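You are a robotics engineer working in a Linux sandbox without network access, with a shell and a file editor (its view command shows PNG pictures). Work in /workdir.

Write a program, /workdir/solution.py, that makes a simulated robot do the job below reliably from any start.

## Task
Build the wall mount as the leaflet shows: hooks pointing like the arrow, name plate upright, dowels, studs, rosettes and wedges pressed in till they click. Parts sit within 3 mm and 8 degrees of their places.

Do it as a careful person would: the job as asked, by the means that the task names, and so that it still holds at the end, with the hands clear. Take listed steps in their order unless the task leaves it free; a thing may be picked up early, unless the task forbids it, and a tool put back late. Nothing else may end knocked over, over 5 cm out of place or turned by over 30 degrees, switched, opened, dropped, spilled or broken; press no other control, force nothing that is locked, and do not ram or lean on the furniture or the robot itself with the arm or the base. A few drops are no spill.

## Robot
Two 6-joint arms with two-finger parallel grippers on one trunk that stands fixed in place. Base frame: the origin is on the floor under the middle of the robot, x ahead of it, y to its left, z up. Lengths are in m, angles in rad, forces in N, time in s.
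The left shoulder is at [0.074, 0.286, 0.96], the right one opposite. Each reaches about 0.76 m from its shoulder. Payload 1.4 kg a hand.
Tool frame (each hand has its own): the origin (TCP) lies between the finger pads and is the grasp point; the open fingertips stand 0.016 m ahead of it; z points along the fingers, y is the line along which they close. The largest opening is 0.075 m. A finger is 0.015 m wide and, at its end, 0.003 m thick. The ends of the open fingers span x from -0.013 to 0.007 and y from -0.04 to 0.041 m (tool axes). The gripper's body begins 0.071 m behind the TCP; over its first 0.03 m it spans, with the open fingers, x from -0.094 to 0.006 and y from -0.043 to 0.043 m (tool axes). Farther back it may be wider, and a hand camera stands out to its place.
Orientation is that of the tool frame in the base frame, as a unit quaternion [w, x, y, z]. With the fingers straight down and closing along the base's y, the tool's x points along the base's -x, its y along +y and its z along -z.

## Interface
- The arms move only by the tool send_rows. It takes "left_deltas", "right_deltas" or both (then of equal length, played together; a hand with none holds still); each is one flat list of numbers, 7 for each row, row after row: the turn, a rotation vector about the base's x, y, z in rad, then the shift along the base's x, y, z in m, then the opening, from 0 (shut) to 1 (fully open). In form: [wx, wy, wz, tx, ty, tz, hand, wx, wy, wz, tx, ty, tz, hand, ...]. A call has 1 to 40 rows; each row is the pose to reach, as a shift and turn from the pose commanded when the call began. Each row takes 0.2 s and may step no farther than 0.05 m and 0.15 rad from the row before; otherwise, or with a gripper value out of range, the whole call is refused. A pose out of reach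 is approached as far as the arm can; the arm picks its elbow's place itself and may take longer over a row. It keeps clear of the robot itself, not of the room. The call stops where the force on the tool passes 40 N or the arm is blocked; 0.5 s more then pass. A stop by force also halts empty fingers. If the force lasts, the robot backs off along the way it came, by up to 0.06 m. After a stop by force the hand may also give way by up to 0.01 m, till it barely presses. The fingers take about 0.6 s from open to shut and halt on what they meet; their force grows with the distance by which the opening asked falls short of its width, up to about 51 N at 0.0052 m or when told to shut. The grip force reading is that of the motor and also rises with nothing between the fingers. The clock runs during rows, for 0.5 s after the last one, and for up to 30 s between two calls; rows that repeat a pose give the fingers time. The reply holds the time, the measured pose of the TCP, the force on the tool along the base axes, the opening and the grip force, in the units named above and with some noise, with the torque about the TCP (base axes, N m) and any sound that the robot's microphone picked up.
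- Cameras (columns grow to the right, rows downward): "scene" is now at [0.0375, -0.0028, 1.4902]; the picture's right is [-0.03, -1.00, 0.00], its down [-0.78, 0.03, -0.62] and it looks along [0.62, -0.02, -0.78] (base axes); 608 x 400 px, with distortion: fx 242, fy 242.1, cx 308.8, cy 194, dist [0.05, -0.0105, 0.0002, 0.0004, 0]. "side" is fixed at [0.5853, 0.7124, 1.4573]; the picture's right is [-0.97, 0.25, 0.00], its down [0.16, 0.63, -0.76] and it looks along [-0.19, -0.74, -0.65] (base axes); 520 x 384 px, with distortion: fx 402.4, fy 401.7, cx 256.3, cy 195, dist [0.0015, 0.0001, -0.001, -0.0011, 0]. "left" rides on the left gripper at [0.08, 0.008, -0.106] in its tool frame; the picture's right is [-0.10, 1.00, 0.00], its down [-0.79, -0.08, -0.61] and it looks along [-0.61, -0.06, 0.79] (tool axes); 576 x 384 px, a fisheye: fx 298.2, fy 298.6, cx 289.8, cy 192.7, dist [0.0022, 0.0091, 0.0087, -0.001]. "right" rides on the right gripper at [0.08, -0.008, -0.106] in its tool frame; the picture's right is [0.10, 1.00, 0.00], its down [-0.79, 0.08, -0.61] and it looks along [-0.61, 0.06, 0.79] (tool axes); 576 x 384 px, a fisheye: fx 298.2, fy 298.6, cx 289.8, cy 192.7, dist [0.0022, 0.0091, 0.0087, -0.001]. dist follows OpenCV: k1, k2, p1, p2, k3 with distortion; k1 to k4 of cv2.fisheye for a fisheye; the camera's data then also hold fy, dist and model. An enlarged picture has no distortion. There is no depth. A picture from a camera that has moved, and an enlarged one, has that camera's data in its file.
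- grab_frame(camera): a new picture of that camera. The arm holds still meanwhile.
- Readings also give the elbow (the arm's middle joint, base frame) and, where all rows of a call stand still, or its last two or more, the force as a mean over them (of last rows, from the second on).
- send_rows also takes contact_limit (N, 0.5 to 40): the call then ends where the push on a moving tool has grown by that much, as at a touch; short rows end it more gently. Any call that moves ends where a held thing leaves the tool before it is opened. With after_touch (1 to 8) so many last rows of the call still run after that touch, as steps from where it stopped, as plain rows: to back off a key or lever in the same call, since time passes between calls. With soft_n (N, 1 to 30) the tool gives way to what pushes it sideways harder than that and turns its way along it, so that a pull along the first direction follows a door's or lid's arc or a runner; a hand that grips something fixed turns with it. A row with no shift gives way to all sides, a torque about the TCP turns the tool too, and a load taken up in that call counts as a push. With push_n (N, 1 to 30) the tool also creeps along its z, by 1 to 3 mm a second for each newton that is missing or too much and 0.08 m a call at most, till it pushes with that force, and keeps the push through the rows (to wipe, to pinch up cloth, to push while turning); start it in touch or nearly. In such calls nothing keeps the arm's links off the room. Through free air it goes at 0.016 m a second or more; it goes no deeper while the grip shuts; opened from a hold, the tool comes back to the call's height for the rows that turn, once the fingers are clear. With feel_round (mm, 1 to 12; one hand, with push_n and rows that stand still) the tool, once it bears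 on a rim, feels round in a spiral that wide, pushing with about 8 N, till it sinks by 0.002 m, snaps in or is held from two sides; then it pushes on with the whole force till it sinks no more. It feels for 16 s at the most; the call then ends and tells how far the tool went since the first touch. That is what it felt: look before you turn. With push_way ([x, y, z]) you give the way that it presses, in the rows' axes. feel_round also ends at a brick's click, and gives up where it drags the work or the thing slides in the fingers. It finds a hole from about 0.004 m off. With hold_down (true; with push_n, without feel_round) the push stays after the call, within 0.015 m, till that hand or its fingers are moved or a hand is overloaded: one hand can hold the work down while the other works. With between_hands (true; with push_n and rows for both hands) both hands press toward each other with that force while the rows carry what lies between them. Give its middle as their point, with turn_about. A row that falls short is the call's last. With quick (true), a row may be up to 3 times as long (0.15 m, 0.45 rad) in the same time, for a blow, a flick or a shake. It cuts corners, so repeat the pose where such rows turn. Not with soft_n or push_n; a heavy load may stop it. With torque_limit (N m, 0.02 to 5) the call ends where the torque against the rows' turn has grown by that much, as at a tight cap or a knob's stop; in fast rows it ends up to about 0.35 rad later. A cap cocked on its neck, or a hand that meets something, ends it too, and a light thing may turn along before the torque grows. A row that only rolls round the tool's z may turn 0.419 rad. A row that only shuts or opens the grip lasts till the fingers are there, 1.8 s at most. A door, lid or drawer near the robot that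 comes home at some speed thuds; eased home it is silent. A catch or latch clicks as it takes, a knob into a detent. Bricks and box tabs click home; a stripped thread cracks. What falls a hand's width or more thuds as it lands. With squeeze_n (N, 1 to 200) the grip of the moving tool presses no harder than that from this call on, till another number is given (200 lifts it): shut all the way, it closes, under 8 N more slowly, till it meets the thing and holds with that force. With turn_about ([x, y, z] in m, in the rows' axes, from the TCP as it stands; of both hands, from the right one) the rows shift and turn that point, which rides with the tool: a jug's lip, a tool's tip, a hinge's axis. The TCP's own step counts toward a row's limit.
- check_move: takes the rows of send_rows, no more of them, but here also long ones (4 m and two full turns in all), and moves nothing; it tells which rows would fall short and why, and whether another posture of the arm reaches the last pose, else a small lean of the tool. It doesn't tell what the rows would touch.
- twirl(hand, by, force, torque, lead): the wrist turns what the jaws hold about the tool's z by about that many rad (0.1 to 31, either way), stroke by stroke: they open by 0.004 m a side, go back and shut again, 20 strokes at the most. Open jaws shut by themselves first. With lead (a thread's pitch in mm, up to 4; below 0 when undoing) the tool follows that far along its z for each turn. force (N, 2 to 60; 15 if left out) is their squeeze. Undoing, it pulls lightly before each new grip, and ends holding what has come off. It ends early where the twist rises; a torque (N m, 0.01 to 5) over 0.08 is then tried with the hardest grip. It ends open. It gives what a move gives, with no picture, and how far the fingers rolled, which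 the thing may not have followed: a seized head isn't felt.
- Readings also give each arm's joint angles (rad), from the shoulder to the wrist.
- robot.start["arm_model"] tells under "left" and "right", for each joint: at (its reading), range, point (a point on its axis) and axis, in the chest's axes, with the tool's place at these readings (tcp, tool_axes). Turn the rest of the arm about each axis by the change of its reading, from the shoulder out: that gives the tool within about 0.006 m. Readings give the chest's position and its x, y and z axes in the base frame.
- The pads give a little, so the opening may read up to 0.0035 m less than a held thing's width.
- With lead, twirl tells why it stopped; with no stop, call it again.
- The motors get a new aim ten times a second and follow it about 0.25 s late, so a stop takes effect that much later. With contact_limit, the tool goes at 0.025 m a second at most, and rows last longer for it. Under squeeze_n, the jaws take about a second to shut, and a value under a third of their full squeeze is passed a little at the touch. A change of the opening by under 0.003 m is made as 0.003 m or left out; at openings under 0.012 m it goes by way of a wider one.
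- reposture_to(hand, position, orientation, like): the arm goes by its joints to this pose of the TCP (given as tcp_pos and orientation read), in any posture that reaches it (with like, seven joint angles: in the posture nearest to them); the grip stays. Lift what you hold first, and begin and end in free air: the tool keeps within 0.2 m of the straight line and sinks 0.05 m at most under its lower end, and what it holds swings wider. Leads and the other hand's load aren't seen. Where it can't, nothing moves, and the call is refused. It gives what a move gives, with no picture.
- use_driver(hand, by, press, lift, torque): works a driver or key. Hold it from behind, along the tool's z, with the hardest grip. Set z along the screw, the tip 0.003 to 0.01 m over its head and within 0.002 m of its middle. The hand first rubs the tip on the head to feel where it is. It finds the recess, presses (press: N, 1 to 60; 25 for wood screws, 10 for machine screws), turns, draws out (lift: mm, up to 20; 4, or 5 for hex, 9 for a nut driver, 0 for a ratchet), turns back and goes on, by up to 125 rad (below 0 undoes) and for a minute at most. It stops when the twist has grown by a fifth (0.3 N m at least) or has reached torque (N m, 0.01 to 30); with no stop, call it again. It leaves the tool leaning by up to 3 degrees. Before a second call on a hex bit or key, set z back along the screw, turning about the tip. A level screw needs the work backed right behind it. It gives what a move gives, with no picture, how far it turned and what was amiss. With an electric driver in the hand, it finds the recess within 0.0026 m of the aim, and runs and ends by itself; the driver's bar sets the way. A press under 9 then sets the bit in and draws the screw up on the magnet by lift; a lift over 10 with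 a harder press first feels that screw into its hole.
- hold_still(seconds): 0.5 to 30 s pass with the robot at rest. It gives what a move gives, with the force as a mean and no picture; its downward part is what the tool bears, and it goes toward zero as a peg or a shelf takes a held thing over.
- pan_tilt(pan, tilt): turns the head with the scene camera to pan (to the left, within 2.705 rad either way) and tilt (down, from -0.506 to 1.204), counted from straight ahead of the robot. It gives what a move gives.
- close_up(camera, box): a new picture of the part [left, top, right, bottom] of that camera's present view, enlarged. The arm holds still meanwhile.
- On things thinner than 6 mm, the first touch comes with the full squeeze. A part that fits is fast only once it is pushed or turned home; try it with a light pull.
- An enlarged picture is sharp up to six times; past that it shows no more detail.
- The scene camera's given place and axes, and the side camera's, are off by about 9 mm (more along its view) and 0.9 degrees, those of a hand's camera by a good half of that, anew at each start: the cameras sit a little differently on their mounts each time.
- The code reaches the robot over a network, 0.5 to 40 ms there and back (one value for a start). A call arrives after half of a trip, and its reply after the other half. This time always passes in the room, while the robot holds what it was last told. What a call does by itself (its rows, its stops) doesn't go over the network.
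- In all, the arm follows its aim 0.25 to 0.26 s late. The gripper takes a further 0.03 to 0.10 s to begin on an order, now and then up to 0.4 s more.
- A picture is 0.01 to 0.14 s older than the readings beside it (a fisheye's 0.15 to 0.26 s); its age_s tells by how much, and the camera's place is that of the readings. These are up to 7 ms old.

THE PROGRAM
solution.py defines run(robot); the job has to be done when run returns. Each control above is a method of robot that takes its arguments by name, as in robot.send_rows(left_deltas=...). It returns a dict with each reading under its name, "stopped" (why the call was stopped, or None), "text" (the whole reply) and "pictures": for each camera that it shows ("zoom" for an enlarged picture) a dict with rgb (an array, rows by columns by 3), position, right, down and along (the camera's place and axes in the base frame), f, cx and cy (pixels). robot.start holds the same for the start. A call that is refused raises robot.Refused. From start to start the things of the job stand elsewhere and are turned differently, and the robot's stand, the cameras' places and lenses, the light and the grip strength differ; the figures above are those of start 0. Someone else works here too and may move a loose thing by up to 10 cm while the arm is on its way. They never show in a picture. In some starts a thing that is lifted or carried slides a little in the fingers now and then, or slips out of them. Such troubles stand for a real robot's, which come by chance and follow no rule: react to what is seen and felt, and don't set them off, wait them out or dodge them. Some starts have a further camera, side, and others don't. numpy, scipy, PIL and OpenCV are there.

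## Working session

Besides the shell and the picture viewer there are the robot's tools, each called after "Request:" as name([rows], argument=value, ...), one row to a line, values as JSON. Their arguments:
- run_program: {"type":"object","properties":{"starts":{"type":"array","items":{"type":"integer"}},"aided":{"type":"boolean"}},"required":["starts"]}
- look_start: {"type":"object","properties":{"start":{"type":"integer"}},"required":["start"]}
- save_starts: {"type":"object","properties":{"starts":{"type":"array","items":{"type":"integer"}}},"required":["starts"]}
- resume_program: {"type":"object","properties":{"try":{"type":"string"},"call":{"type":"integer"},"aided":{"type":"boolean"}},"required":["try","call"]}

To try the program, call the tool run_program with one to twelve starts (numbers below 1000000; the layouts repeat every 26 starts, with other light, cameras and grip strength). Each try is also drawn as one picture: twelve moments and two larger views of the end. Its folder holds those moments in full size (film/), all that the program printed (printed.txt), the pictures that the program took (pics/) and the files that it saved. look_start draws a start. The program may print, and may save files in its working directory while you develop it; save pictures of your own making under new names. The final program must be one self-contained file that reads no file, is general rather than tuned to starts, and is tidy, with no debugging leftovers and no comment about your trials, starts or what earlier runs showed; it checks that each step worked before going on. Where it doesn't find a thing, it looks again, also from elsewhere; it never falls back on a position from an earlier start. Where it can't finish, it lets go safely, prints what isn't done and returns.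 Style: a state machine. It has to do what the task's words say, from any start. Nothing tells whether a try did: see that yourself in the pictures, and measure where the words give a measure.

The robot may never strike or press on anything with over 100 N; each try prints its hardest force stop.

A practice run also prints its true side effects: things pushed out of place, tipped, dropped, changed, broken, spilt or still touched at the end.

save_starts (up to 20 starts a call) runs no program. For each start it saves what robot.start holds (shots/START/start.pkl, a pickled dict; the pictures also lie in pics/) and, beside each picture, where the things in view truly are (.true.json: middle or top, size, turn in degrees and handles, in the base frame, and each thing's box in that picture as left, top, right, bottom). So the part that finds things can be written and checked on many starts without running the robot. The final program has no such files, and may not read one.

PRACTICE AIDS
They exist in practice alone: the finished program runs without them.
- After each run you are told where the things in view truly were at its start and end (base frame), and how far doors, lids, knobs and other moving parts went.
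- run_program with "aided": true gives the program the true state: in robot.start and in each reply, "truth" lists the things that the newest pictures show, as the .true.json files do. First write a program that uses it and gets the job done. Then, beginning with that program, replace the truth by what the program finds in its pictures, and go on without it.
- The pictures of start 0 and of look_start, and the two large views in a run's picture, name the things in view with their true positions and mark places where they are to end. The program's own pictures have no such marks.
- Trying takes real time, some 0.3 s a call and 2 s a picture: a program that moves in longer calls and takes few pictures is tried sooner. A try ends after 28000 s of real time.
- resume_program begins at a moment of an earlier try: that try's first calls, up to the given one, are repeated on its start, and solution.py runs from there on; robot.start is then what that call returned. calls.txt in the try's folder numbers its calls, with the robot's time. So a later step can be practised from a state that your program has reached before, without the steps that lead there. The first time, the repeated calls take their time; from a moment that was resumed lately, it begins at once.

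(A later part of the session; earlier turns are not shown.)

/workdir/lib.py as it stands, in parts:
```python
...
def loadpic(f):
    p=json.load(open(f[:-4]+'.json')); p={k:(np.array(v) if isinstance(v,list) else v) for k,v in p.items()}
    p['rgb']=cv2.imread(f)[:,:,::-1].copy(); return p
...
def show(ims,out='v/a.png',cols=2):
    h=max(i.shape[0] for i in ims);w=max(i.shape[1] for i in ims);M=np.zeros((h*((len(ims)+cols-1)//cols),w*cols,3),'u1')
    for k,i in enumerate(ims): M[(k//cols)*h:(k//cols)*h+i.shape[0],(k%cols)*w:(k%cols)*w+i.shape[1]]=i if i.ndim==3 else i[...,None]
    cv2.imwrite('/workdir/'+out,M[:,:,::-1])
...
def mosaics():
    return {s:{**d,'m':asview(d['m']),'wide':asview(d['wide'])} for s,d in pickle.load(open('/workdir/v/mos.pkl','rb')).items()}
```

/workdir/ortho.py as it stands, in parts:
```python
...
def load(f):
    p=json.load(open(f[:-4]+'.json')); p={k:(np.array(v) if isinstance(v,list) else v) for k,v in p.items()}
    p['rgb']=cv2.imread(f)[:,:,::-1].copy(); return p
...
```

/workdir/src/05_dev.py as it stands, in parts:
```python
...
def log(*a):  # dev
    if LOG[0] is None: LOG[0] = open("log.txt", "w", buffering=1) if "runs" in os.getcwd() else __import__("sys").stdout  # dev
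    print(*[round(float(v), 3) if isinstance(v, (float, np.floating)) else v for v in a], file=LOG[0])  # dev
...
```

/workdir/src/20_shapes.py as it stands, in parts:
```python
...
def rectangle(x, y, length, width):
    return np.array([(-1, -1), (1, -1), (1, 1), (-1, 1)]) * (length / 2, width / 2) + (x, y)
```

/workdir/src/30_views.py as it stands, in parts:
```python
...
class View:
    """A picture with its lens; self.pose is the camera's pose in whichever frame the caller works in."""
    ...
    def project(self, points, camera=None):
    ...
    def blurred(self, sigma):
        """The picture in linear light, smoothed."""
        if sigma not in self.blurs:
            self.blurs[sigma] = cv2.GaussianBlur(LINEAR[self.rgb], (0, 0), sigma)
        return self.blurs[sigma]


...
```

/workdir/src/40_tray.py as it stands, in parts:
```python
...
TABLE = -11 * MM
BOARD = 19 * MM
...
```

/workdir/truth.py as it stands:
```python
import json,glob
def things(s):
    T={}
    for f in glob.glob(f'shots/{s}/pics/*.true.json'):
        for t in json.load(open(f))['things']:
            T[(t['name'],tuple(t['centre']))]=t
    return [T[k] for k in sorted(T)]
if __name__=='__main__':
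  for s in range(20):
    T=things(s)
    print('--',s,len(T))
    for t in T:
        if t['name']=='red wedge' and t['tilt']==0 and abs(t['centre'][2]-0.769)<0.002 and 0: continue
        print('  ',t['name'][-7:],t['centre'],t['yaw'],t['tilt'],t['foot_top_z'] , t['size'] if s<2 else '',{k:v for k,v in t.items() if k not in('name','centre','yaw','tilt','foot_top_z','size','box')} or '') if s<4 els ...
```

```bash
cd /workdir && cat src/45_gripper.py src/50_arms.py src/60_rig.py
```

```text
# ---------------------------------------------------------------- the gripper, in the tool frame

# Cuts through a finger: z, its far edge's x, and its thickness. The edge on the camera's side is straight.
FINGER = np.array([(16, -5, 3), (-12.6, -31, 7.3), (-38, -56, 18), (-48, -73, 22), (-54, -95, 25),
                   (-72, -95, 28)]) * MM
FINGER_EDGE = 7 * MM
TIP = 16 * MM


def box_corners(x, y, z):
    return np.array(list(itertools.product(x, y, z)), float)


def drum(x, radius, z):
    return np.array([(x + radius * np.cos(a), radius * np.sin(a), k) for a in np.arange(12) * np.pi / 6 for k in z])


@functools.lru_cache(maxsize=None)
def gripper_shape(gap_mm):
    """The fingers and the body, as far as the hand's own camera sees them."""
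    shape = Shape(1)
    for side in (-1, 1):
        for cuts in zip(FINGER, FINGER[1:]):
            shape.solids.append(Solid([(x, side * (gap_mm * MM / 2 + y), z) for z, far, thick in cuts
                                       for x in (far, FINGER_EDGE) for y in (0, thick)]))
    shape.solids.append(Solid(box_corners((-0.094, 0.008), (-0.046, 0.046), (-0.101, -0.06))))
    return shape


def finger_outline(view, gap):
    """The fingers' contours against the room, for a view whose pose is given in the tool frame."""
    strokes = [((7, 3.2, 11), (7, 7.3, -12.6), 16, EY), ((7, 7.3, -12.6), (7, 18.8, -40), 20, EY),
               ((6, 0.8, 16), (6, 2.2, 16), 8, EZ)]
    if gap > 0.05:
        strokes.append(((-14.8, 0, 5), (-37.9, 0, -30), 12, -EY))
    points, outs = [], []
    for mirror, (a, b, count, away) in itertools.product(((1, 1, 1), (1, -1, 1)), strokes):
        a, b = ((np.array(end) * MM + EY * gap / 2) * mirror for end in (a, b))
        points.append(a + (np.arange(count)[:, None] + 0.5) / count * (b - a))
        out = unit(np.cross(b - a, points[-1] - view.eye))
        outs.append(out * np.sign(out @ (away * mirror))[:, None])
    points, outs = np.vstack(points), np.vstack(outs)
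    keep = view.holds(view.project(points))
    return Outline(points[keep], outs[keep], np.ones(keep.sum(), bool), -np.ones(keep.sum()))


def find_mount(views, gaps):
    """The camera's true pose in the tool frame, from the empty fingers in its pictures; and the fit's support."""
    told = views[0].pose
    line, light = finger_outline(views[0], gaps[0]), np.log(views[0].blurred(1.5).sum(2) + 0.01)

    def contrast(step):
        outside, inside = (sample(light, views[0].project(line.points + line.out * by, nudged(told, step)))
                           for by in (2 * MM, -2 * MM))
        return np.tanh(outside - inside).mean()

    prior = np.repeat([6 * MM, 0.3 * DEG], 3)
    x, _ = search(contrast, prior)
    for reach in (6, 3, 2):
        for view in views:
            view.pose = nudged(told, x)
        matches = [EdgeMatch(v, finger_outline(v, gap), reach * v.focal[0] / 400) for v, gap in zip(views, gaps)]
        x, _, weights = fit_edges(matches, lambda m, step: m.view.project(m.line.points, nudged(told, step)),
                                  prior, np.geomspace(1.0, 0.4, 6), x)
    return nudged(told, x), weights.mean()
# ---------------------------------------------------------------- arms

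LOWEST = np.array([-2.583, -1.536, 0.45, -1.536, 0.035, -2.059])
HIGHEST = np.array([3.019, 2.059, 3.054, 1.536, 3.107, 2.059])
SQUARE = np.array([0, 0, np.pi / 2, np.pi / 2, np.pi / 2, 0])
FULL_GAP = 0.075


def turns_about(axis, angles):
    cross = np.cross(np.eye(3), axis)
    angles = np.asarray(angles)[..., None, None]
    return np.eye(3) + np.sin(angles) * cross + (1 - np.cos(angles)) * (cross @ cross)


class Linkage:
    """The drawn geometry of one arm, in the base frame. Poses and joint angles may come in stacks."""

    def __init__(self, side):
        self.side = side
        self.axes = np.array([-EZ * side, EY, EY, EY, EX * side, EZ * side])
        self.points = np.array([(x, 0.3 * side, z) for x, z in (
            (0.06, 0.96), (0.08, 0.96), (0.08, 1.224), (0.325, 1.284), (0.325, 1.21), (0.325, 1.21))])
        self.tool = tool_pose((0.281, 0.3 * side, 1.0437))

    def chain(self, q):
        """The joints' axes and places, and the tool's pose."""
        T = np.broadcast_to(np.eye(4), q.shape[:-1] + (4, 4))
        axes, points = [], []
        for k, (axis, point) in enumerate(zip(self.axes, self.points)):
            axes.append(T[..., :3, :3] @ axis)
            points.append(T[..., :3, :3] @ point + T[..., :3, 3])
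            R = turns_about(axis, q[..., k] - SQUARE[k])
            T = T @ pose(point - R @ point, R)
        return np.stack(axes, -2), np.stack(points, -2), T @ self.tool

    def joints(self, T):
        """The joint angles for a tool pose; the elbow comes out straight where the pose is too far."""
        x, z = T[..., :3, 0], T[..., :3, 2]
        wrist = T[..., :3, 3] - 0.1663 * z - 0.044 * x - self.points[0]
        outward = unit(wrist * (1, 1, 0))
        pitch = np.arctan2((z * outward).sum(-1), -z[..., 2])
        far = (wrist * outward).sum(-1) - 0.02 - 0.074 * np.sin(pitch)
        high = wrist[..., 2] + 0.074 * np.cos(pitch)
        upper, lower = 0.264, np.hypot(0.245, 0.06)
        bend = np.arccos(np.clip((far ** 2 + high ** 2 - upper ** 2 - lower ** 2) / (2 * upper * lower), -1, 1))
        shoulder = np.pi / 2 - np.arctan2(high, far) - np.arctan2(lower * np.sin(bend), upper + lower * np.cos(bend))
        elbow = bend + np.arctan2(0.06, 0.245)
        back = -np.cos(pitch)[..., None] * outward - np.sin(pitch)[..., None] * EZ
        swing = np.arcsin(np.clip((z * np.cross(EZ, outward)).sum(-1), -1, 1))
        roll = np.arctan2((x * np.cross(z, back)).sum(-1), (x * back).sum(-1))
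        return np.stack([-self.side * np.arctan2(outward[..., 1], outward[..., 0]), shoulder, elbow,
                         np.pi - pitch - shoulder - elbow, np.pi / 2 + self.side * swing, -self.side * roll], -1)

    def loads(self, q):
        """The torques with which the arm's weight bears on its joints."""
        axes, points, tool = self.chain(q)
        weights = [(1, 1.3, points[..., 1:3, :].mean(-2)), (2, 1.0, points[..., 2:4, :].mean(-2)),
                   (3, 0.5, points[..., 3, :]), (4, 0.4, points[..., 4, :]),
                   (5, 0.7, tool[..., :3, :] @ np.array([-0.044, 0, -0.1, 1]))]
        return sum((np.cross(centre[..., None, :] - points, -9.8 * mass * EZ) * axes).sum(-1) * (np.arange(6) <= link)
                   for link, mass, centre in weights)


class Arm:
    """One arm, with what its camera has shown about the errors of its readings.

    The errors are the joints' zeros, the joints' give under load, and a shift of the arm's foot.
    """
    USUAL = np.r_[np.zeros(6), np.array([0, 0.04, 0.15, 0.35, 0.75, 0]) * DEG, np.zeros(3)]
    SPREAD = np.r_[np.full(6, 2.0) * DEG, np.array([0.001, 0.03, 0.08, 0.15, 0.25, 0.001]) * DEG, np.full(3, 0.012)]

    def __init__(self, hand):
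        self.hand = hand
        self.side = 1 if hand == "left" else -1
        self.linkage = Linkage(self.side)
        self.errors = self.USUAL.copy()
        self.base = np.eye(4)
        self.mount = np.eye(4)
        self.sightings = []
        self.opening = 1.0
        self.commanded = self.read = self.q = self.gap = None

    def take_readings(self, reply):
        w, *vector = reply[self.hand + "_orientation"]
        self.read = pose(reply[self.hand + "_tcp_pos"], Rotation.from_quat([*vector, w]).as_matrix())
        self.q = self.linkage.joints(self.read)
        self.gap = reply[self.hand + "_finger_gap"]

    def pose_at(self, q, errors=None):
        """Where the tool is in the work frame when the joints read q."""
        errors = self.errors if errors is None else errors
        true = q + errors[:6] + errors[6:12] * self.linkage.loads(q)
        return shifted(self.base, errors[12:]) @ self.linkage.chain(true)[2]

    def joints_for(self, T):
        """The readings at which the tool is at T, and the angle that is left to the nearest limit."""
        true = self.linkage.joints(inverse(shifted(self.base, self.errors[12:])) @ T)
        q = true - self.errors[:6] - self.errors[6:12] * self.linkage.loads(true - self.errors[:6])
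        return q, np.minimum(np.minimum(q - LOWEST, HIGHEST - q).min(-1), true[..., 2] - 0.35)

    def learn(self, tool):
        """Takes in that the tool has just been seen at this pose."""
        self.sightings.append((self.q, tool))
        q, seen = map(np.array, zip(*self.sightings[:10], *self.sightings[10:][-70:]))
        noise = np.repeat([0.7 * MM, 0.15 * DEG], 3)

        def misfit(x):
            off = difference(seen, self.pose_at(q, self.USUAL + x * self.SPREAD)) / noise
            return np.r_[(off / (1 + (off / 3) ** 2) ** 0.25).ravel(), x]

        start = (self.errors - self.USUAL) / self.SPREAD
        self.errors = self.USUAL + least_squares(misfit, start, max_nfev=8).x * self.SPREAD
# ---------------------------------------------------------------- the robot's controls

class Trouble(Exception):
    """A step did not go as planned; the message tells what was seen or felt."""


class Rig:
    """Moves the arms and takes pictures, in the work frame."""

    def __init__(self, robot):
        self.robot = robot
        self.arms = [Arm(hand) for hand in HANDS]
        self.reply = robot.start
        self.head = np.eye(4)
        for arm in self.arms:
            arm.take_readings(robot.start)
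            arm.commanded = arm.read
            arm.told_mount = inverse(arm.read) @ View(robot.start["pictures"][arm.hand]).told

    def call(self, control, **arguments):
        self.reply = getattr(self.robot, control)(**arguments)
        for arm in self.arms:
            if arm.hand + "_tcp_pos" in self.reply:
                arm.take_readings(self.reply)
        trace(control, arguments, self)  # dev
        return self.reply

    def send(self, arm, poses, opening=None, **options):
        """Runs through commanded poses of the base frame, one a row. Returns why it stopped, or None."""
        arm.opening = arm.opening if opening is None else opening
        for first in range(0, len(poses), 40):
            batch = np.array(poses[first:first + 40])
            steps = difference(batch, arm.commanded)
            rows = np.c_[steps[:, 3:], steps[:, :3], np.full(len(steps), arm.opening)]
            stopped = self.call("send_rows", **{arm.hand + "_deltas": rows.ravel().tolist()}, **options)["stopped"]
            arm.commanded = batch[-1]
            if stopped or apart(arm.read, arm.commanded)[0] > 4 * MM:
                arm.commanded = arm.read
            if stopped:
                return stopped
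        return None

    def follow(self, arm, path, stride=0.04, rest=0, **options):
        """Runs through a list of joint readings, in rows of about that length."""
        poses, last = [], arm.linkage.joints(arm.commanded)
        for q in path:
            fine = arm.linkage.chain(np.linspace(last, q, 9))[2]
            far, turn = apart(fine[1:], fine[:-1])
            count = int(np.ceil(8 * max(far.max() / stride, turn.max() / min(stride * 5, 0.14), 1e-3)))
            poses += list(arm.linkage.chain(np.linspace(last, q, count + 1)[1:])[2])
            last = q
        return self.send(arm, poses + poses[-1:] * rest, **options)

    def set_gap(self, arm, gap, **options):
        self.send(arm, [arm.commanded] * 2, opening=min(gap / FULL_GAP, 1.0), **options)

    def picture(self, camera, box=None):
        if box is None:
            return View(self.call("grab_frame", camera=camera)["pictures"][camera])
        return View(self.call("close_up", camera=camera, box=[int(v) for v in box])["pictures"]["zoom"])

    def close_up(self, camera, wide, points, least):
        """An enlarged picture of these points of a wide one, no smaller than so many of its pixels."""
        pixels = wide.project(points)
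        low, high = pixels.min(0), pixels.max(0)
        half = np.minimum(np.maximum((high - low) / 2, least / 2), wide.size / 2)
        middle = np.clip((low + high) / 2, half, wide.size - half)
        view = self.picture(camera, np.r_[middle - half, middle + half])
        view.pose = wide.pose
        return view

    def find_tray(self):
        """Sets the work frame by the head camera. Returns whether the tray was found."""
        wide = self.picture("scene")
        wide.pose = inverse(flat_pose(0.52, 0, 0.751)) @ wide.told
        likeness, seen = tray_likeness(wide), wide.pose
        tries = [flat_pose(x, y, 0, yaw) @ seen for x in np.arange(-0.2, 0.2, 0.02)
                 for y in np.arange(-0.24, 0.25, 0.02) for yaw in np.arange(-3, 4) * 5 * DEG]
        wide.pose = max(tries, key=likeness)
        likeness, seen = tray_likeness(wide), wide.pose
        step, _ = search(lambda x: likeness(nudged(seen, x, np.zeros(3))), np.repeat([0.012, 0.02], 3))
        wide.pose = nudged(seen, step, np.zeros(3))
        locate_camera([wide], TRAY, reaches=(4, 2))
        views = [self.close_up("scene", wide, box_corners(MAT[:2], y, [0]), 60) for y in ((-0.42, 0), (0, 0.42))]
        _, weights = locate_camera(views, TRAY, reaches=(8, 4, 2))
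        base = views[0].pose @ inverse(views[0].told)
        wide.pose = base @ wide.told
        self.head = wide
        origin = inverse(base)[:3, 3]
        for arm in self.arms:
            arm.base = inverse(flat_pose(*origin, -yaw_of(base)))
        log("tray", origin, yaw_of(base) / DEG, weights.mean())  # dev
        return weights.mean() > 0.4

    def find_fingers(self, arm):
        """Measures how the hand's camera sits. Returns whether the fingers showed well enough."""
        views, gaps = [self.picture(arm.hand)], [arm.gap]
        for gap in (0.055, 0.03):
            self.set_gap(arm, gap)
            views.append(self.picture(arm.hand, (190, 125, 390, 258)))
            gaps.append(arm.gap)
        self.set_gap(arm, FULL_GAP)
        for view in views:
            view.pose = inverse(arm.read) @ view.told
        arm.mount, support = find_mount(views, gaps)
        log("mount", arm.hand, difference(arm.mount, inverse(arm.read) @ views[0].told) * 1000, support)  # dev
        return support > 0.45

    def look(self, arm, things=(), held=()):
        """A picture of the hand's camera, placed by the tray in it; None where the tray doesn't show well."""
        view = self.picture(arm.hand)
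        log("drift", short(difference(view.told @ inverse(arm.told_mount), arm.read)))  # dev
        tool = arm.pose_at(arm.q)
        expected = view.pose = tool @ arm.mount
        carried = [(gripper_shape(round(arm.gap / MM)), np.eye(4)), *held]
        for rough in (True,) if len(arm.sightings) < 3 else (False, True):
            view.pose = expected
            if rough:
                likeness = tray_likeness(view, [(s, tool @ T) for s, T in carried])
                step, _ = search(lambda x: likeness(nudged(expected, x)), np.repeat([0.012, 0.05], 3))
                view.pose = nudged(expected, step)
            others = [*things, *((s, view.pose @ inverse(arm.mount) @ T) for s, T in carried)]
            _, weights = locate_camera([view], TRAY, others, (8, 4, 2.5))
            seen = view.pose @ inverse(arm.mount)
            log("look", arm.hand, rough, len(weights), weights.mean(), short(difference(seen, tool)))  # dev
            if len(weights) > 100 and weights.mean() > 0.5:
                arm.learn(seen)
                return view
        return None
```

```bash
cd /workdir && cat exp/common.py exp/e4.py lib.py build.py py lg
```

```text
def park_q(arm): return arm.linkage.joints(tool_pose((0.2, 0.47*arm.side, 1.03), 0.4*arm.side, 0))
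def go(rig,arm,T,**kw):
    q,m=arm.joints_for(T); assert m>0,(m,q)
    return rig.follow(arm,[q],**{"rest":2,**kw})
def line(rig,arm,T,n=None,**kw):
    A=arm.pose_at(arm.linkage.joints(arm.commanded));n=n or max(1,int(np.ceil(apart(A,T)[0]/.01)))
    return rig.follow(arm,[arm.joints_for(between(A,T,k/n))[0] for k in range(1,n+1)],**{"rest":2,**kw})
def setup(robot,hands=(0,1)):
    rig=Rig(robot)
    for arm in rig.arms: rig.follow(arm,[park_q(arm)])
    rig.call('pan_tilt',pan=0.0,tilt=1.0)
    assert rig.find_tray()
    for k in hands:
        arm=rig.arms[k];s=arm.side
        for i,(p,yaw,tilt) in enumerate([((-.1,.1,.17),0,35),((-.08,.12,.15),-80,10),((-.12,0,.16),-30,20),((-.1,.25,.15),60,15),((-.05,.3,.14),0,30)]):
            T=tool_pose((p[0],p[1]*s,p[2]),yaw*DEG*s,tilt*DEG)
            for back in range(30):
                if arm.joints_for(T)[1]>.1: break
                T=shifted(T,unit((apply(arm.base,arm.linkage.points[0])-T[:3,3])*(1,1,0))*.01)
            go(rig,arm,T)
            if i==0: rig.find_fingers(arm)
            rig.look(arm)
        rig.follow(arm,[park_q(arm)])
    return rig
def truth(rig,robot):
    B=rig.arms[0].base;return [(t['name'],apply(B,t['centre']),t) for t in rig.reply.get('truth',[])]
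KEEP=[]
def keep(tag,view,**kw):
    KEEP.append(dict(tag=tag,rgb=view.rgb,state={k:v for k,v in view.__dict__.items() if k!='blurs'},**kw));pickle.dump(KEEP,open('keep.pkl','wb'))
def inhand(rig,arm,name,G,tag='',sd=(2,2,3)):
    """G: part pose in the tool frame."""
    S=SHAPES[name];g=gripper_shape(round(arm.gap/MM));v=rig.look(arm,held=[(S,G)])
    if v is None: log('no tray');return None,G
    tool=v.pose@inverse(arm.mount);T=tool@G
    z=rig.close_up(arm.hand,v,apply(T,S.middle+(S.corners-S.middle)*1.4),64)
    R=tool[:3,:3];o=np.zeros(3)
    F=np.array([[*R[:,0]*sd[0]*MM,*o],[*R[:,2]*sd[1]*MM,*o],[*o,*R[:,1]*sd[2]*DEG],[*R[:,1]*.7*MM,*o],[*o,*R[:,0]*.5*DEG],[*o,*R[:,2]*.5*DEG]])
    U,w=fit_pose([z],S,T,F,[(g,tool),(TRAY,np.eye(4))],(3*MM,1.2*MM,.6*MM))
    G2=inverse(tool)@U;keep(tag,z,T=U,tool=tool,name=name,gap=arm.gap)
    log('inhand',tag,short(difference(G2,G)),len(w),w.mean(),'foot',(U[:3,3]*1000).round(1),'axis',(U[:2,2]/DEG).round(1))
    return tool,G2
def standing(rig,arm,name,T,tag=''):
    S=SHAPES[name];v=rig.look(arm);tool=v.pose@inverse(arm.mount)
    F=np.diag([3*MM,3*MM,.2*MM,0,0,5*DEG])[[0,1,2,5]]
    U,w=fit_pose([v],S,T,F,[(gripper_shape(round(arm.gap/MM)),tool),(TRAY,np.eye(4))]);keep(tag,v,T=U,tool=tool,name=name,gap=arm.gap)
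    log('standing',tag,short(difference(U,T)),len(w),w.mean());return U,tool
def goto(rig,arm,T,tool,**kw):
    """Moves to T, given that the tool is now truly at tool."""
    off=difference(tool,arm.pose_at(arm.q));return line(rig,arm,nudged(T,-off),**kw)
def pick(rig,arm,name,T,grasp,width):
    G=T@grasp;go(rig,arm,shifted(G,EZ*.09),rest=0);rig.set_gap(arm,width+.014);line(rig,arm,shifted(G,EZ*.025))
    T,tool=standing(rig,arm,name,T,'pre');goto(rig,arm,T@grasp,tool);rig.set_gap(arm,0)
    tool,H=inhand(rig,arm,name,inverse(grasp),'grip');line(rig,arm,shifted(T@grasp,EZ*.1),rest=0);return H
def hover(rig,arm,name,H,goal,height,rounds=2):
    P=shifted(goal,EZ*height);G=P@inverse(H);go(rig,arm,shifted(G,EZ*.07),rest=0);line(rig,arm,G)
    for k in range(rounds):
        tool,H=inhand(rig,arm,name,H,'hover',(1,1,2));goto(rig,arm,P@inverse(H),tool)
    tool,H=inhand(rig,arm,name,H,'hover',(1,1,2));return tool,H
def run(robot):
    rig=setup(robot,(1,));L,R=rig.arms
    for k,(P,hole,yaw,tilt,off) in enumerate((((-.16,-.231),(-.079,-.075),20,10,0),((.104,-.277),(.079,-.075),0,35,0),((.096,-.361),(-.079,.075),30,35,2.5*MM))):
        T=flat_pose(*P,0,yaw*DEG);grasp=tool_pose((0,0,.028),0,tilt*DEG)@pose((0,0,-.009))
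        H=pick(rig,R,'dowel',T,grasp,.012)
        goal=flat_pose(hole[0],hole[1]+off,BOARD,np.arctan2(hole[1]+.25,hole[0]+.48))
        tool,H=hover(rig,R,'dowel',H,goal,3*MM)
        if k==0:
            for lim in(5,10,20,30):
                goto(rig,R,shifted(goal,-EZ*.024)@inverse(H),tool,contact_limit=lim);log(rig.reply['text'].split('\n')[-1]);tool,H=inhand(rig,R,'dowel',H,'in%d'%lim)
        elif k==1:
            for f in(5,15,25):
                rig.send(R,[R.commanded]*10,push_n=f,push_way=[0,0,-1]);R.commanded=R.read;tool,H=inhand(rig,R,'dowel',H,'push%d'%f)
        else:
            rig.send(R,[R.commanded]*3,push_n=20,push_way=[0,0,-1],feel_round=4);R.commanded=R.read;tool,H=inhand(rig,R,'dowel',H,'feel')
        rig.set_gap(R,.026);rig.send(R,[R.commanded]*3);line(rig,R,shifted(R.pose_at(R.q),EZ*.08))
    rig.follow(R,[park_q(R)])
import glob as _g
for _f in sorted(_g.glob('/workdir/src/*.py')): exec(compile(open(_f).read(),_f,'exec'))
import pickle,json,glob,time,sys
np.set_printoptions(precision=4,suppress=True,linewidth=200)
def loadpic(f):
    p=json.load(open(f[:-4]+'.json')); p={k:(np.array(v) if isinstance(v,list) else v) for k,v in p.items()}
    p['rgb']=cv2.imread(f)[:,:,::-1].copy(); return p
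def overlay(view,items,scale=2,others=(),gamma=0.8):
    im=cv2.resize((255*(view.rgb/255.)**gamma).astype('u1'),None,fx=scale,fy=scale,interpolation=cv2.INTER_CUBIC)
    for k,(s,T) in enumerate(items):
        o=outline(view,s,T,[x for j,x in enumerate(items) if j!=k]+list(others))
        for u in view.project(o.points):
            cv2.circle(im,(int((u[0]+.5)*scale*16-8),int((u[1]+.5)*scale*16-8)),12,(255,0,0) if k==0 else (0,255,0),-1,cv2.LINE_AA,4)
    return im
def show(ims,out='v/a.png',cols=2):
    h=max(i.shape[0] for i in ims);w=max(i.shape[1] for i in ims);M=np.zeros((h*((len(ims)+cols-1)//cols),w*cols,3),'u1')
    for k,i in enumerate(ims): M[(k//cols)*h:(k//cols)*h+i.shape[0],(k%cols)*w:(k%cols)*w+i.shape[1]]=i if i.ndim==3 else i[...,None]
    cv2.imwrite('/workdir/'+out,M[:,:,::-1])
def kept(run):
    L=pickle.load(open(f'/workdir/runs/{run}/keep.pkl','rb'))
    for k in L:
        v=View.__new__(View);v.__dict__.update(k['state']);v.blurs={};k['view']=v
    return L
def asview(d):
    v=View.__new__(View);v.__dict__.update(d);v.blurs={};return v
def mosaics():
    return {s:{**d,'m':asview(d['m']),'wide':asview(d['wide'])} for s,d in pickle.load(open('/workdir/v/mos.pkl','rb')).items()}
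import glob,sys,re
def text(dev=True):
    t='\n\n'.join(open(f).read().rstrip('\n')+'\n' for f in sorted(glob.glob('/workdir/src/*.py')) if dev or '_dev' not in f)
    if not dev: t='\n'.join(l for l in t.split('\n') if not l.endswith('# dev'))
    return t
if __name__=='__main__':
    final='--final' in sys.argv
    t=text(not final)
    for f in sys.argv[1:]:
        if f[0]!='-': t+='\n\n'+open(f).read()
    compile(t,'solution.py','exec')
    open('/workdir/solution.py','w').write(t)
#!/bin/bash
cd /workdir; OMP_NUM_THREADS=1 OPENBLAS_NUM_THREADS=1 PYTHONPATH=/workdir:/workdir/exp:$PYTHONPATH exec python3 "$@"
#!/bin/bash
d=${1:-$(ls -d /workdir/runs/*/ | tail -1)}; grep -v -E "grab_frame|close_up|^drift" $d/log.txt
```

View /workdir/start0/pics/000_scene.png

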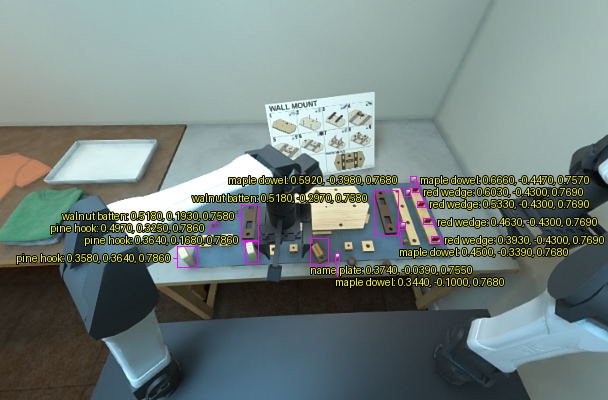

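```bash
cd /workdir && cat exp/mos.py exp/col.py; ls v runs; ls runs/003_start0 runs/003_start0/pics; cat > /tmp/s.py <<'E'
from lib import *
M=mosaics()
print(M[0]['m'].rgb.shape)
show([cv2.resize((255*(M[s]['m'].rgb/255.)**.8).astype('u1'),None,fx=.5,fy=.5,interpolation=cv2.INTER_AREA) for s in (0,1,3,14)],cols=2)
E
./py /tmp/s.py
```

```text
from lib import *
import truth
M={}
for s in range(20):
    d=sorted(glob.glob(f'runs/00[34]_start{s}'))[-1]
    wide=View(loadpic(sorted(glob.glob(d+'/pics/00[1-3]_scene.png'))[-1]));Z=[View(loadpic(f)) for f in sorted(glob.glob(d+'/pics/*zoom.png'))]
    t0=time.time()
    wide.pose = inverse(flat_pose(0.52, 0, 0.751)) @ wide.told
    likeness, seen = tray_likeness(wide), wide.pose
    tries = [flat_pose(x, y, 0, yaw) @ seen for x in np.arange(-0.2, 0.2, 0.02) for y in np.arange(-0.24, 0.25, 0.02) for yaw in np.arange(-3, 4) * 5 * DEG]
    wide.pose = max(tries, key=likeness)
    likeness, seen = tray_likeness(wide), wide.pose
    step, _ = search(lambda x: likeness(nudged(seen, x, np.zeros(3))), np.repeat([0.012, 0.02], 3))
    wide.pose = nudged(seen, step, np.zeros(3))
    locate_camera([wide], TRAY, reaches=(4, 2))
    for v in Z: v.pose=wide.pose
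    _,w=locate_camera(Z,TRAY,reaches=(8,4,2));wide.pose=Z[0].pose;t1=time.time()
    m=mosaic([wide]+Z,(-.28,.26),(-.62,.62))
    T=truth.things(s);wx=[t['centre'] for t in T if t['name']=='red wedge'];c=np.mean(wx,0)+(.04,.378,-.018)
    print(s,w.mean().round(2),round(t1-t0,1),round(time.time()-t1,1),c,inverse(Z[0].pose@inverse(Z[0].told))[:3,3]-c)
    wide.blurs={}
    M[s]=dict(m=m,wide=wide,c=c,truth=[(t['name'].split()[-1],np.array(t['centre'])-c,t['yaw'],t['tilt'],t) for t in T])
pickle.dump({s:{**d,'m':d['m'].__dict__,'wide':d['wide'].__dict__} for s,d in M.items()},open('/workdir/v/mos.pkl','wb'))
show([cv2.resize(M[s]['m'].rgb,None,fx=.45,fy=.45,interpolation=cv2.INTER_AREA) for s in(1,3,7,9,13,14)],cols=2)
from lib import *
M=mosaics();S={}
def add(k,F,m,er=2):
    m=cv2.erode(m.astype('u1'),np.ones((2*er+1,)*2,'u1'))>0
    if m.any(): v=F[m];S.setdefault(k,[]).append(v[np.random.choice(len(v),400)])
for s,d in M.items():
    v=d['m'];L=np.log(v.blurred(.8)+.004)
    bm=np.zeros(v.rgb.shape[:2],'u1');cv2.fillConvexPoly(bm,v.project(np.c_[rectangle(-.02,0,.12,.24),np.full(4,BOARD)]).astype('i4'),1)
    w=np.median(L[bm>0],0);L=L-w;F=np.stack([L[...,0]-L[...,1],L[...,2]-L[...,1],L[...,1]],-1)
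    fg=np.zeros_like(bm)
    for n,c,yaw,tilt,t in d['truth']:
        if tilt>3: continue
        sh=SHAPES[n];T=flat_pose(0,0,0,(yaw+90)*DEG);T=shifted(T,c-apply(T,sh.middle));m=painted(v,sh,T);fg|=m;add(n,F,m,1 if n in('stud','wedge') else 2)
    tr=np.zeros_like(bm)
    for so in TRAY.solids:
        if so.corners[:,2].min()>=0: cv2.fillConvexPoly(tr,cv2.convexHull(v.project(so.corners).astype('i4')),1)
    mat=np.zeros_like(bm);cv2.fillConvexPoly(mat,v.project(np.c_[rectangle(-.04,0,.32,.84),np.zeros(4)]).astype('i4'),1)
    tb=np.zeros_like(bm);cv2.fillConvexPoly(tb,v.project(np.c_[rectangle(-.05,0,.36,1.12),np.full(4,TABLE)]).astype('i4'),1)
    add('mat',F,mat&~tr&~fg&1);add('table',F,tb&~mat&~fg&1);add('wood',F,tr&~fg&~bm&1)
    print(s,w.round(2),np.median(S['mat'][-1],0).round(2),np.median(S['table'][-1],0).round(2))
S={k:np.vstack(v) for k,v in S.items()};pickle.dump(S,open('/tmp/col.pkl','wb'))
col=dict(mat=(0,90,255),table=(150,150,150),wood=(255,200,0),hook=(0,200,0),dowel=(255,255,255),batten=(160,80,30),plate=(200,0,200),stud=(0,255,255),wedge=(255,0,0))
A=np.zeros((600,700,3),'u1');B=A.copy()
for k,c in col.items():
    X=S[k][np.random.choice(len(S[k]),1500)];print(k,np.percentile(X,[5,50,95],axis=0).T.round(2).tolist())
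    for a,b,l in X: cv2.circle(A,(int(250+a*200),int(300-b*170)),1,c);cv2.circle(B,(int(560+l*130),int(300-b*170)),1,c)
show([A,B])
runs:
002_start0
003_start1
003_start10
003_start2
003_start3
003_start4
003_start5
003_start6
003_start7
003_start8
003_start9
004_start0
004_start11
004_start12
004_start13
004_start14
004_start15
004_start16
004_start17
004_start18
004_start19
005_start11
006_start11
006_start19
007_start11
008_start11
009_start11

v:
a.png
b.png
mos.pkl
o0.png
o12.png
o18.png
o6.png
(896, 2064, 3)ls: cannot access 'runs/003_start0': No such file or directory
ls: cannot access 'runs/003_start0/pics': No such file or directory
```

View /workdir/v/a.png

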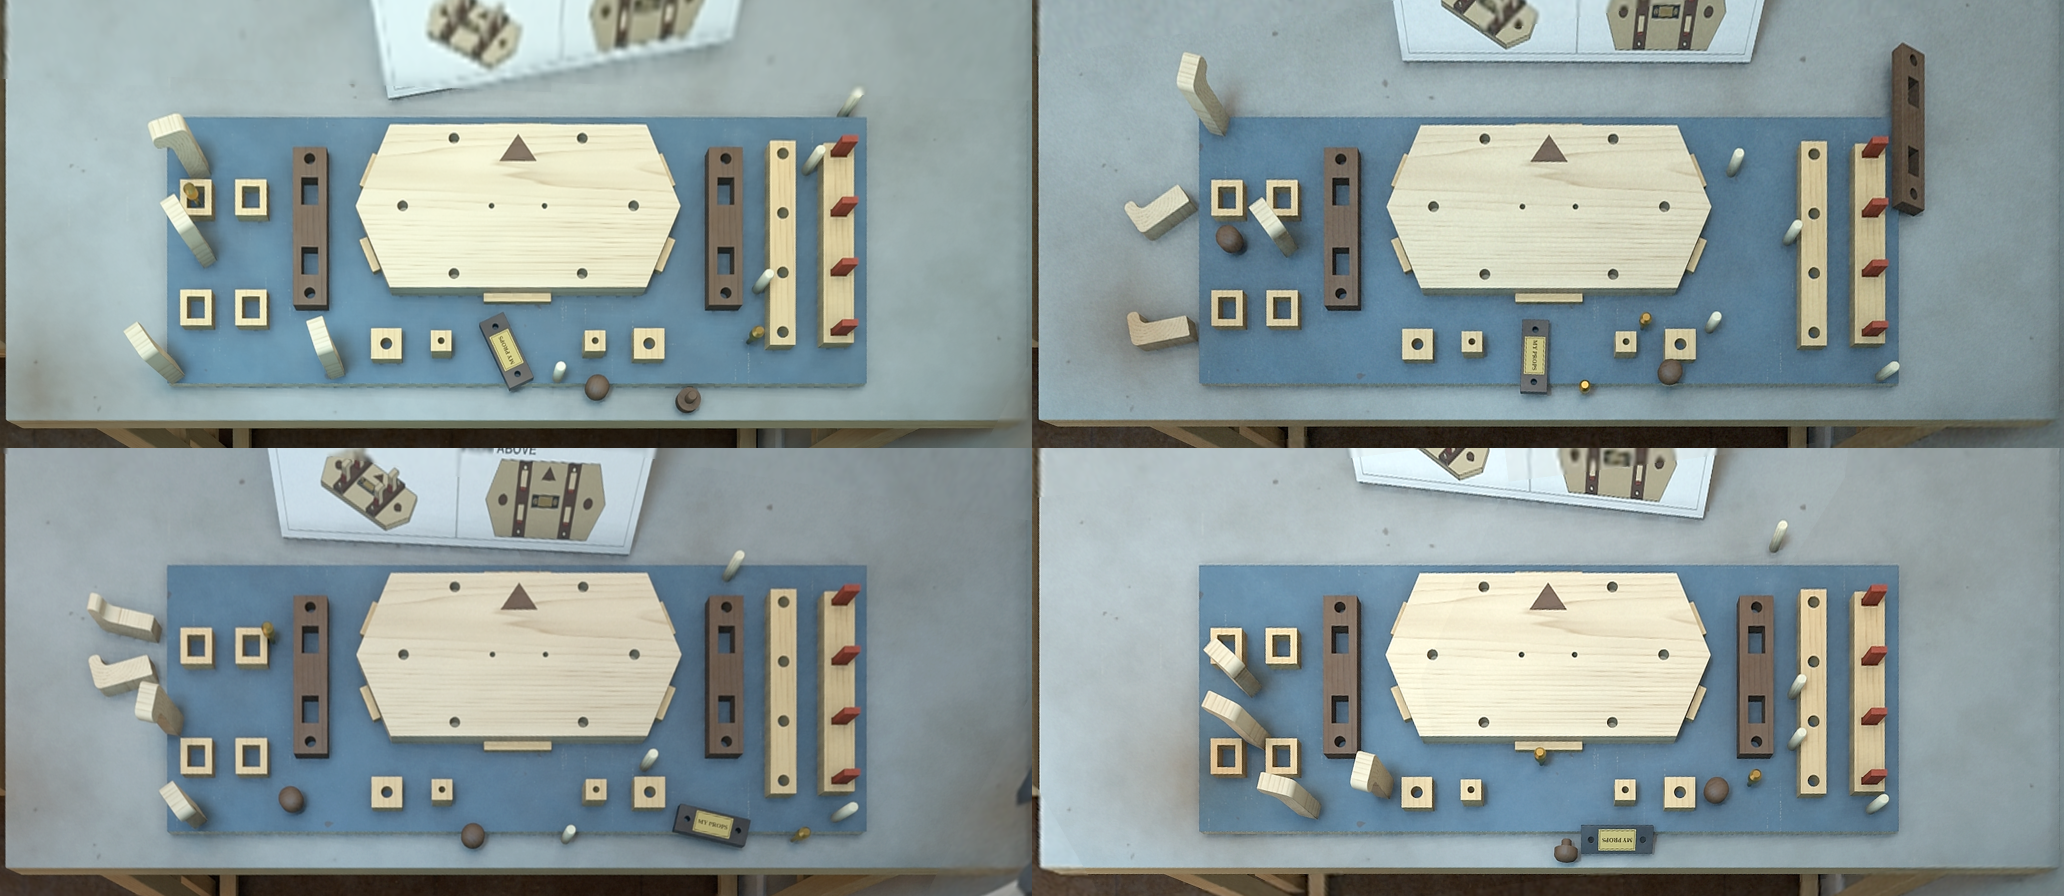

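```bash
cd /workdir && cat > /tmp/s.py <<'E'
from lib import *
M=mosaics()
ims=[]
d='shots/19/pics/'
print(glob.glob(d+'*.png'))
for s in (0,):
    for c in('scene','side'):
        v=View(loadpic(f'start0/pics/000_{c}.png'))
        p=pickle.load(open('shots/0/start.pkl','rb'))['pictures'][c];v=View(p)
        im=cv2.resize((255*(v.rgb/255.)**.7).astype('u1'),None,fx=1.6,fy=1.6,interpolation=cv2.INTER_CUBIC)
        for (x,z),col in (((.15,.89),(255,0,0)),((.12,.95),(0,255,0)),((.17,.83),(0,255,255))):
            P=np.c_[np.full(30,x),np.linspace(-.45,.45,30),np.full(30,z)]
            for u in v.project(P): cv2.circle(im,(int(u[0]*1.6),int(u[1]*1.6)),1,col,-1)
        ims.append(im)
show(ims)
E
./py /tmp/s.py
```

```text
['shots/19/pics/000_scene.png', 'shots/19/pics/000_left.png', 'shots/19/pics/000_right.png', 'shots/19/pics/000_side.png']
```

View /workdir/v/a.png

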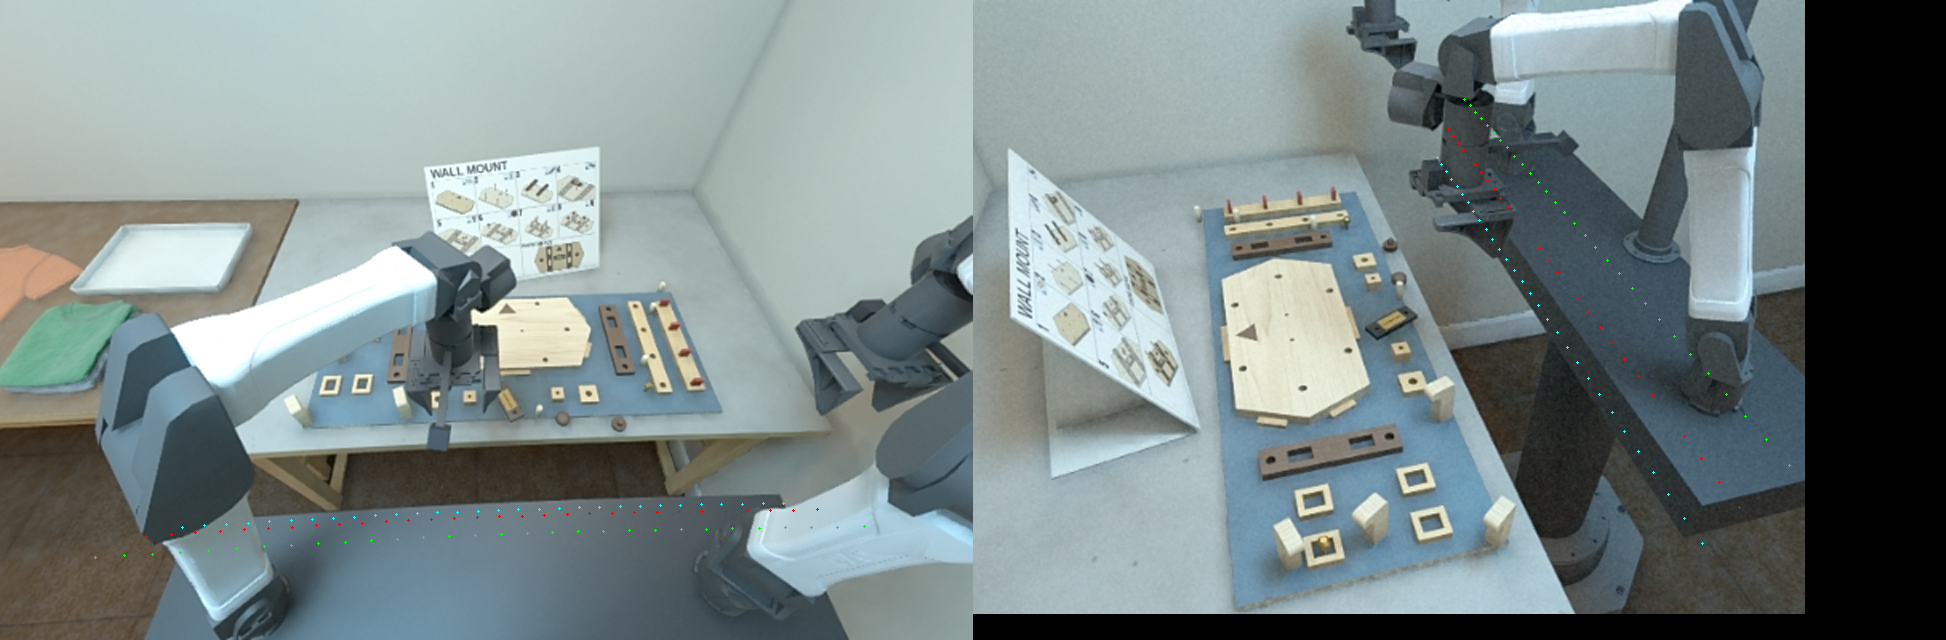

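```bash
cd /workdir && cat > /tmp/s.py <<'E'
from lib import *
P=pickle.load(open('shots/0/start.pkl','rb'))['pictures'];h=View(P['scene']);s=View(P['side'])
r=least_squares(lambda p:np.r_[h.project([p[0],-p[1],p[2]])-(488.8,309.4),s.project([p[0],p[1],p[2]])-(455.6,315.6)],[.16,.4,.88]);print(r.x,r.fun)
# leaflet corners in both
for nm,a,b in (('topleft',(424,167),(1008-973,320)),('topright',(599,147),(1008-973,149))):
    r=least_squares(lambda p:np.r_[h.project(p)-np.array(a)/1.6,s.project(p)-np.array(b)/1.6],[.8,0,.9]);print(nm,r.x,r.fun)
for nm,v,a in(('botleft',s,(1199-973,431)),('botright',h,(599,268)),('backleft',s,(1052-973,476)),('tableR',h,(829,432)),('tableRB',h,(692,191)),('tableLB',h,(298,200))):
    r=least_squares(lambda p:v.project([*p,.74])-np.array(a)/1.6,[.6,0]);print(nm,r.x)
M=mosaics()
for s,d in M.items():
    v=d['m'];L=np.log(v.blurred(.8)+.004);F=np.stack([L[...,0]-L[...,1],L[...,2]-L[...,1],L[...,1]],-1)
    def med(r,z): 
        bm=np.zeros(v.rgb.shape[:2],'u1');cv2.fillConvexPoly(bm,v.project(np.c_[r,np.full(4,z)]).astype('i4'),1);return np.median(F[bm>0],0)
    b=med(rectangle(-.02,0,.12,.24),BOARD);m=med(rectangle(-.04,0,.32,.84),0);t=med(rectangle(.0,.48,.3,.1),TABLE);t2=med(rectangle(.0,-.48,.3,.1),TABLE)
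    print(s,b.round(2),(m-b).round(2),(t-b).round(2),(t2-b).round(2))
E
./py /tmp/s.py
```

```text
[0.1717 0.4277 0.8701] [ 0.9806  0.6714 -1.0479 -0.0792]
topleft [0.8397 0.1223 1.0098] [ 0.7172 -1.825   0.5732  0.7101]
topright [ 0.9042 -0.2825  1.016 ] [ 0.7638 -2.7078  0.912   1.5703]
botleft [0.6916 0.0859]
botright [ 0.7672 -0.3127]
backleft [0.8823 0.1147]
tableR [ 0.3107 -0.6595]
tableRB [ 1.0973 -0.6761]
tableLB [1.093  0.5735]
0 [ 0.01 -0.36 -0.18] [-0.42  0.43 -1.39] [-0.3   0.39 -0.52] [-0.29  0.35 -0.93]
1 [-0.   -0.3  -0.41] [-0.64  0.63 -1.48] [-0.24  0.34 -0.75] [-0.32  0.36 -1.03]
2 [-0.05 -0.25 -0.44] [-0.49  0.5  -1.43] [-0.29  0.37 -0.63] [-0.31  0.35 -0.96]
3 [ 0.07 -0.29 -0.54] [-0.48  0.55 -1.41] [-0.27  0.36 -0.54] [-0.32  0.37 -1.03]
4 [-0.02 -0.26 -0.15] [-0.48  0.44 -1.37] [-0.28  0.35 -0.61] [-0.27  0.32 -0.93]
5 [-0.09 -0.18 -0.39] [-0.32  0.4  -1.46] [-0.32  0.4  -0.47] [-0.33  0.34 -0.9 ]
6 [-0.08 -0.21 -0.45] [-0.42  0.47 -1.59] [-0.16  0.29 -0.79] [-0.34  0.37 -1.03]
7 [-0.03 -0.23 -1.44] [-0.35  0.39 -1.45] [-0.3   0.39 -0.53] [-0.31  0.38 -1.02]
8 [-0.   -0.3  -0.36] [-0.33  0.28 -1.44] [-0.32  0.38 -0.47] [-0.3   0.34 -0.93]
9 [-0.02 -0.19 -0.11] [-0.41  0.44 -1.39] [-0.29  0.36 -0.52] [-0.31  0.33 -0.93]
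10 [-0.   -0.3  -0.17] [-0.48  0.47 -1.44] [-0.29  0.37 -0.69] [-0.3   0.35 -0.91]
11 [ 0.11 -0.37 -0.23] [-0.4   0.32 -1.44] [-0.33  0.41 -0.55] [-0.3   0.36 -0.96]
12 [-0.02 -0.2  -0.31] [-0.36  0.4  -1.33] [-0.24  0.35 -0.41] [-0.33  0.34 -0.92]
13 [-0.02 -0.32 -0.38] [-0.48  0.53 -1.41] [-0.27  0.37 -0.64] [-0.32  0.36 -0.92]
14 [ 0.06 -0.31 -0.19] [-0.41  0.45 -1.48] [-0.22  0.33 -0.63] [-0.31  0.35 -1.05]
15 [ 0.11 -0.38 -0.18] [-0.47  0.47 -1.48] [-0.24  0.34 -0.65] [-0.31  0.36 -0.98]
16 [ 0.08 -0.34 -0.21] [-0.47  0.45 -1.6 ] [-0.3   0.37 -0.64] [-0.32  0.36 -1.08]
17 [ 0.   -0.28  0.  ] [-0.41  0.35 -1.36] [-0.21  0.25 -0.65] [-0.22  0.24 -0.85]
18 [ 0.04 -0.27 -0.47] [-0.46  0.49 -1.6 ] [-0.2  0.3 -0.9] [-0.31  0.37 -1.01]
19 [ 0.  -0.3 -0. ] [-0.4   0.38 -1.42] [-0.27  0.37 -0.56] [-0.28  0.34 -0.94]
```

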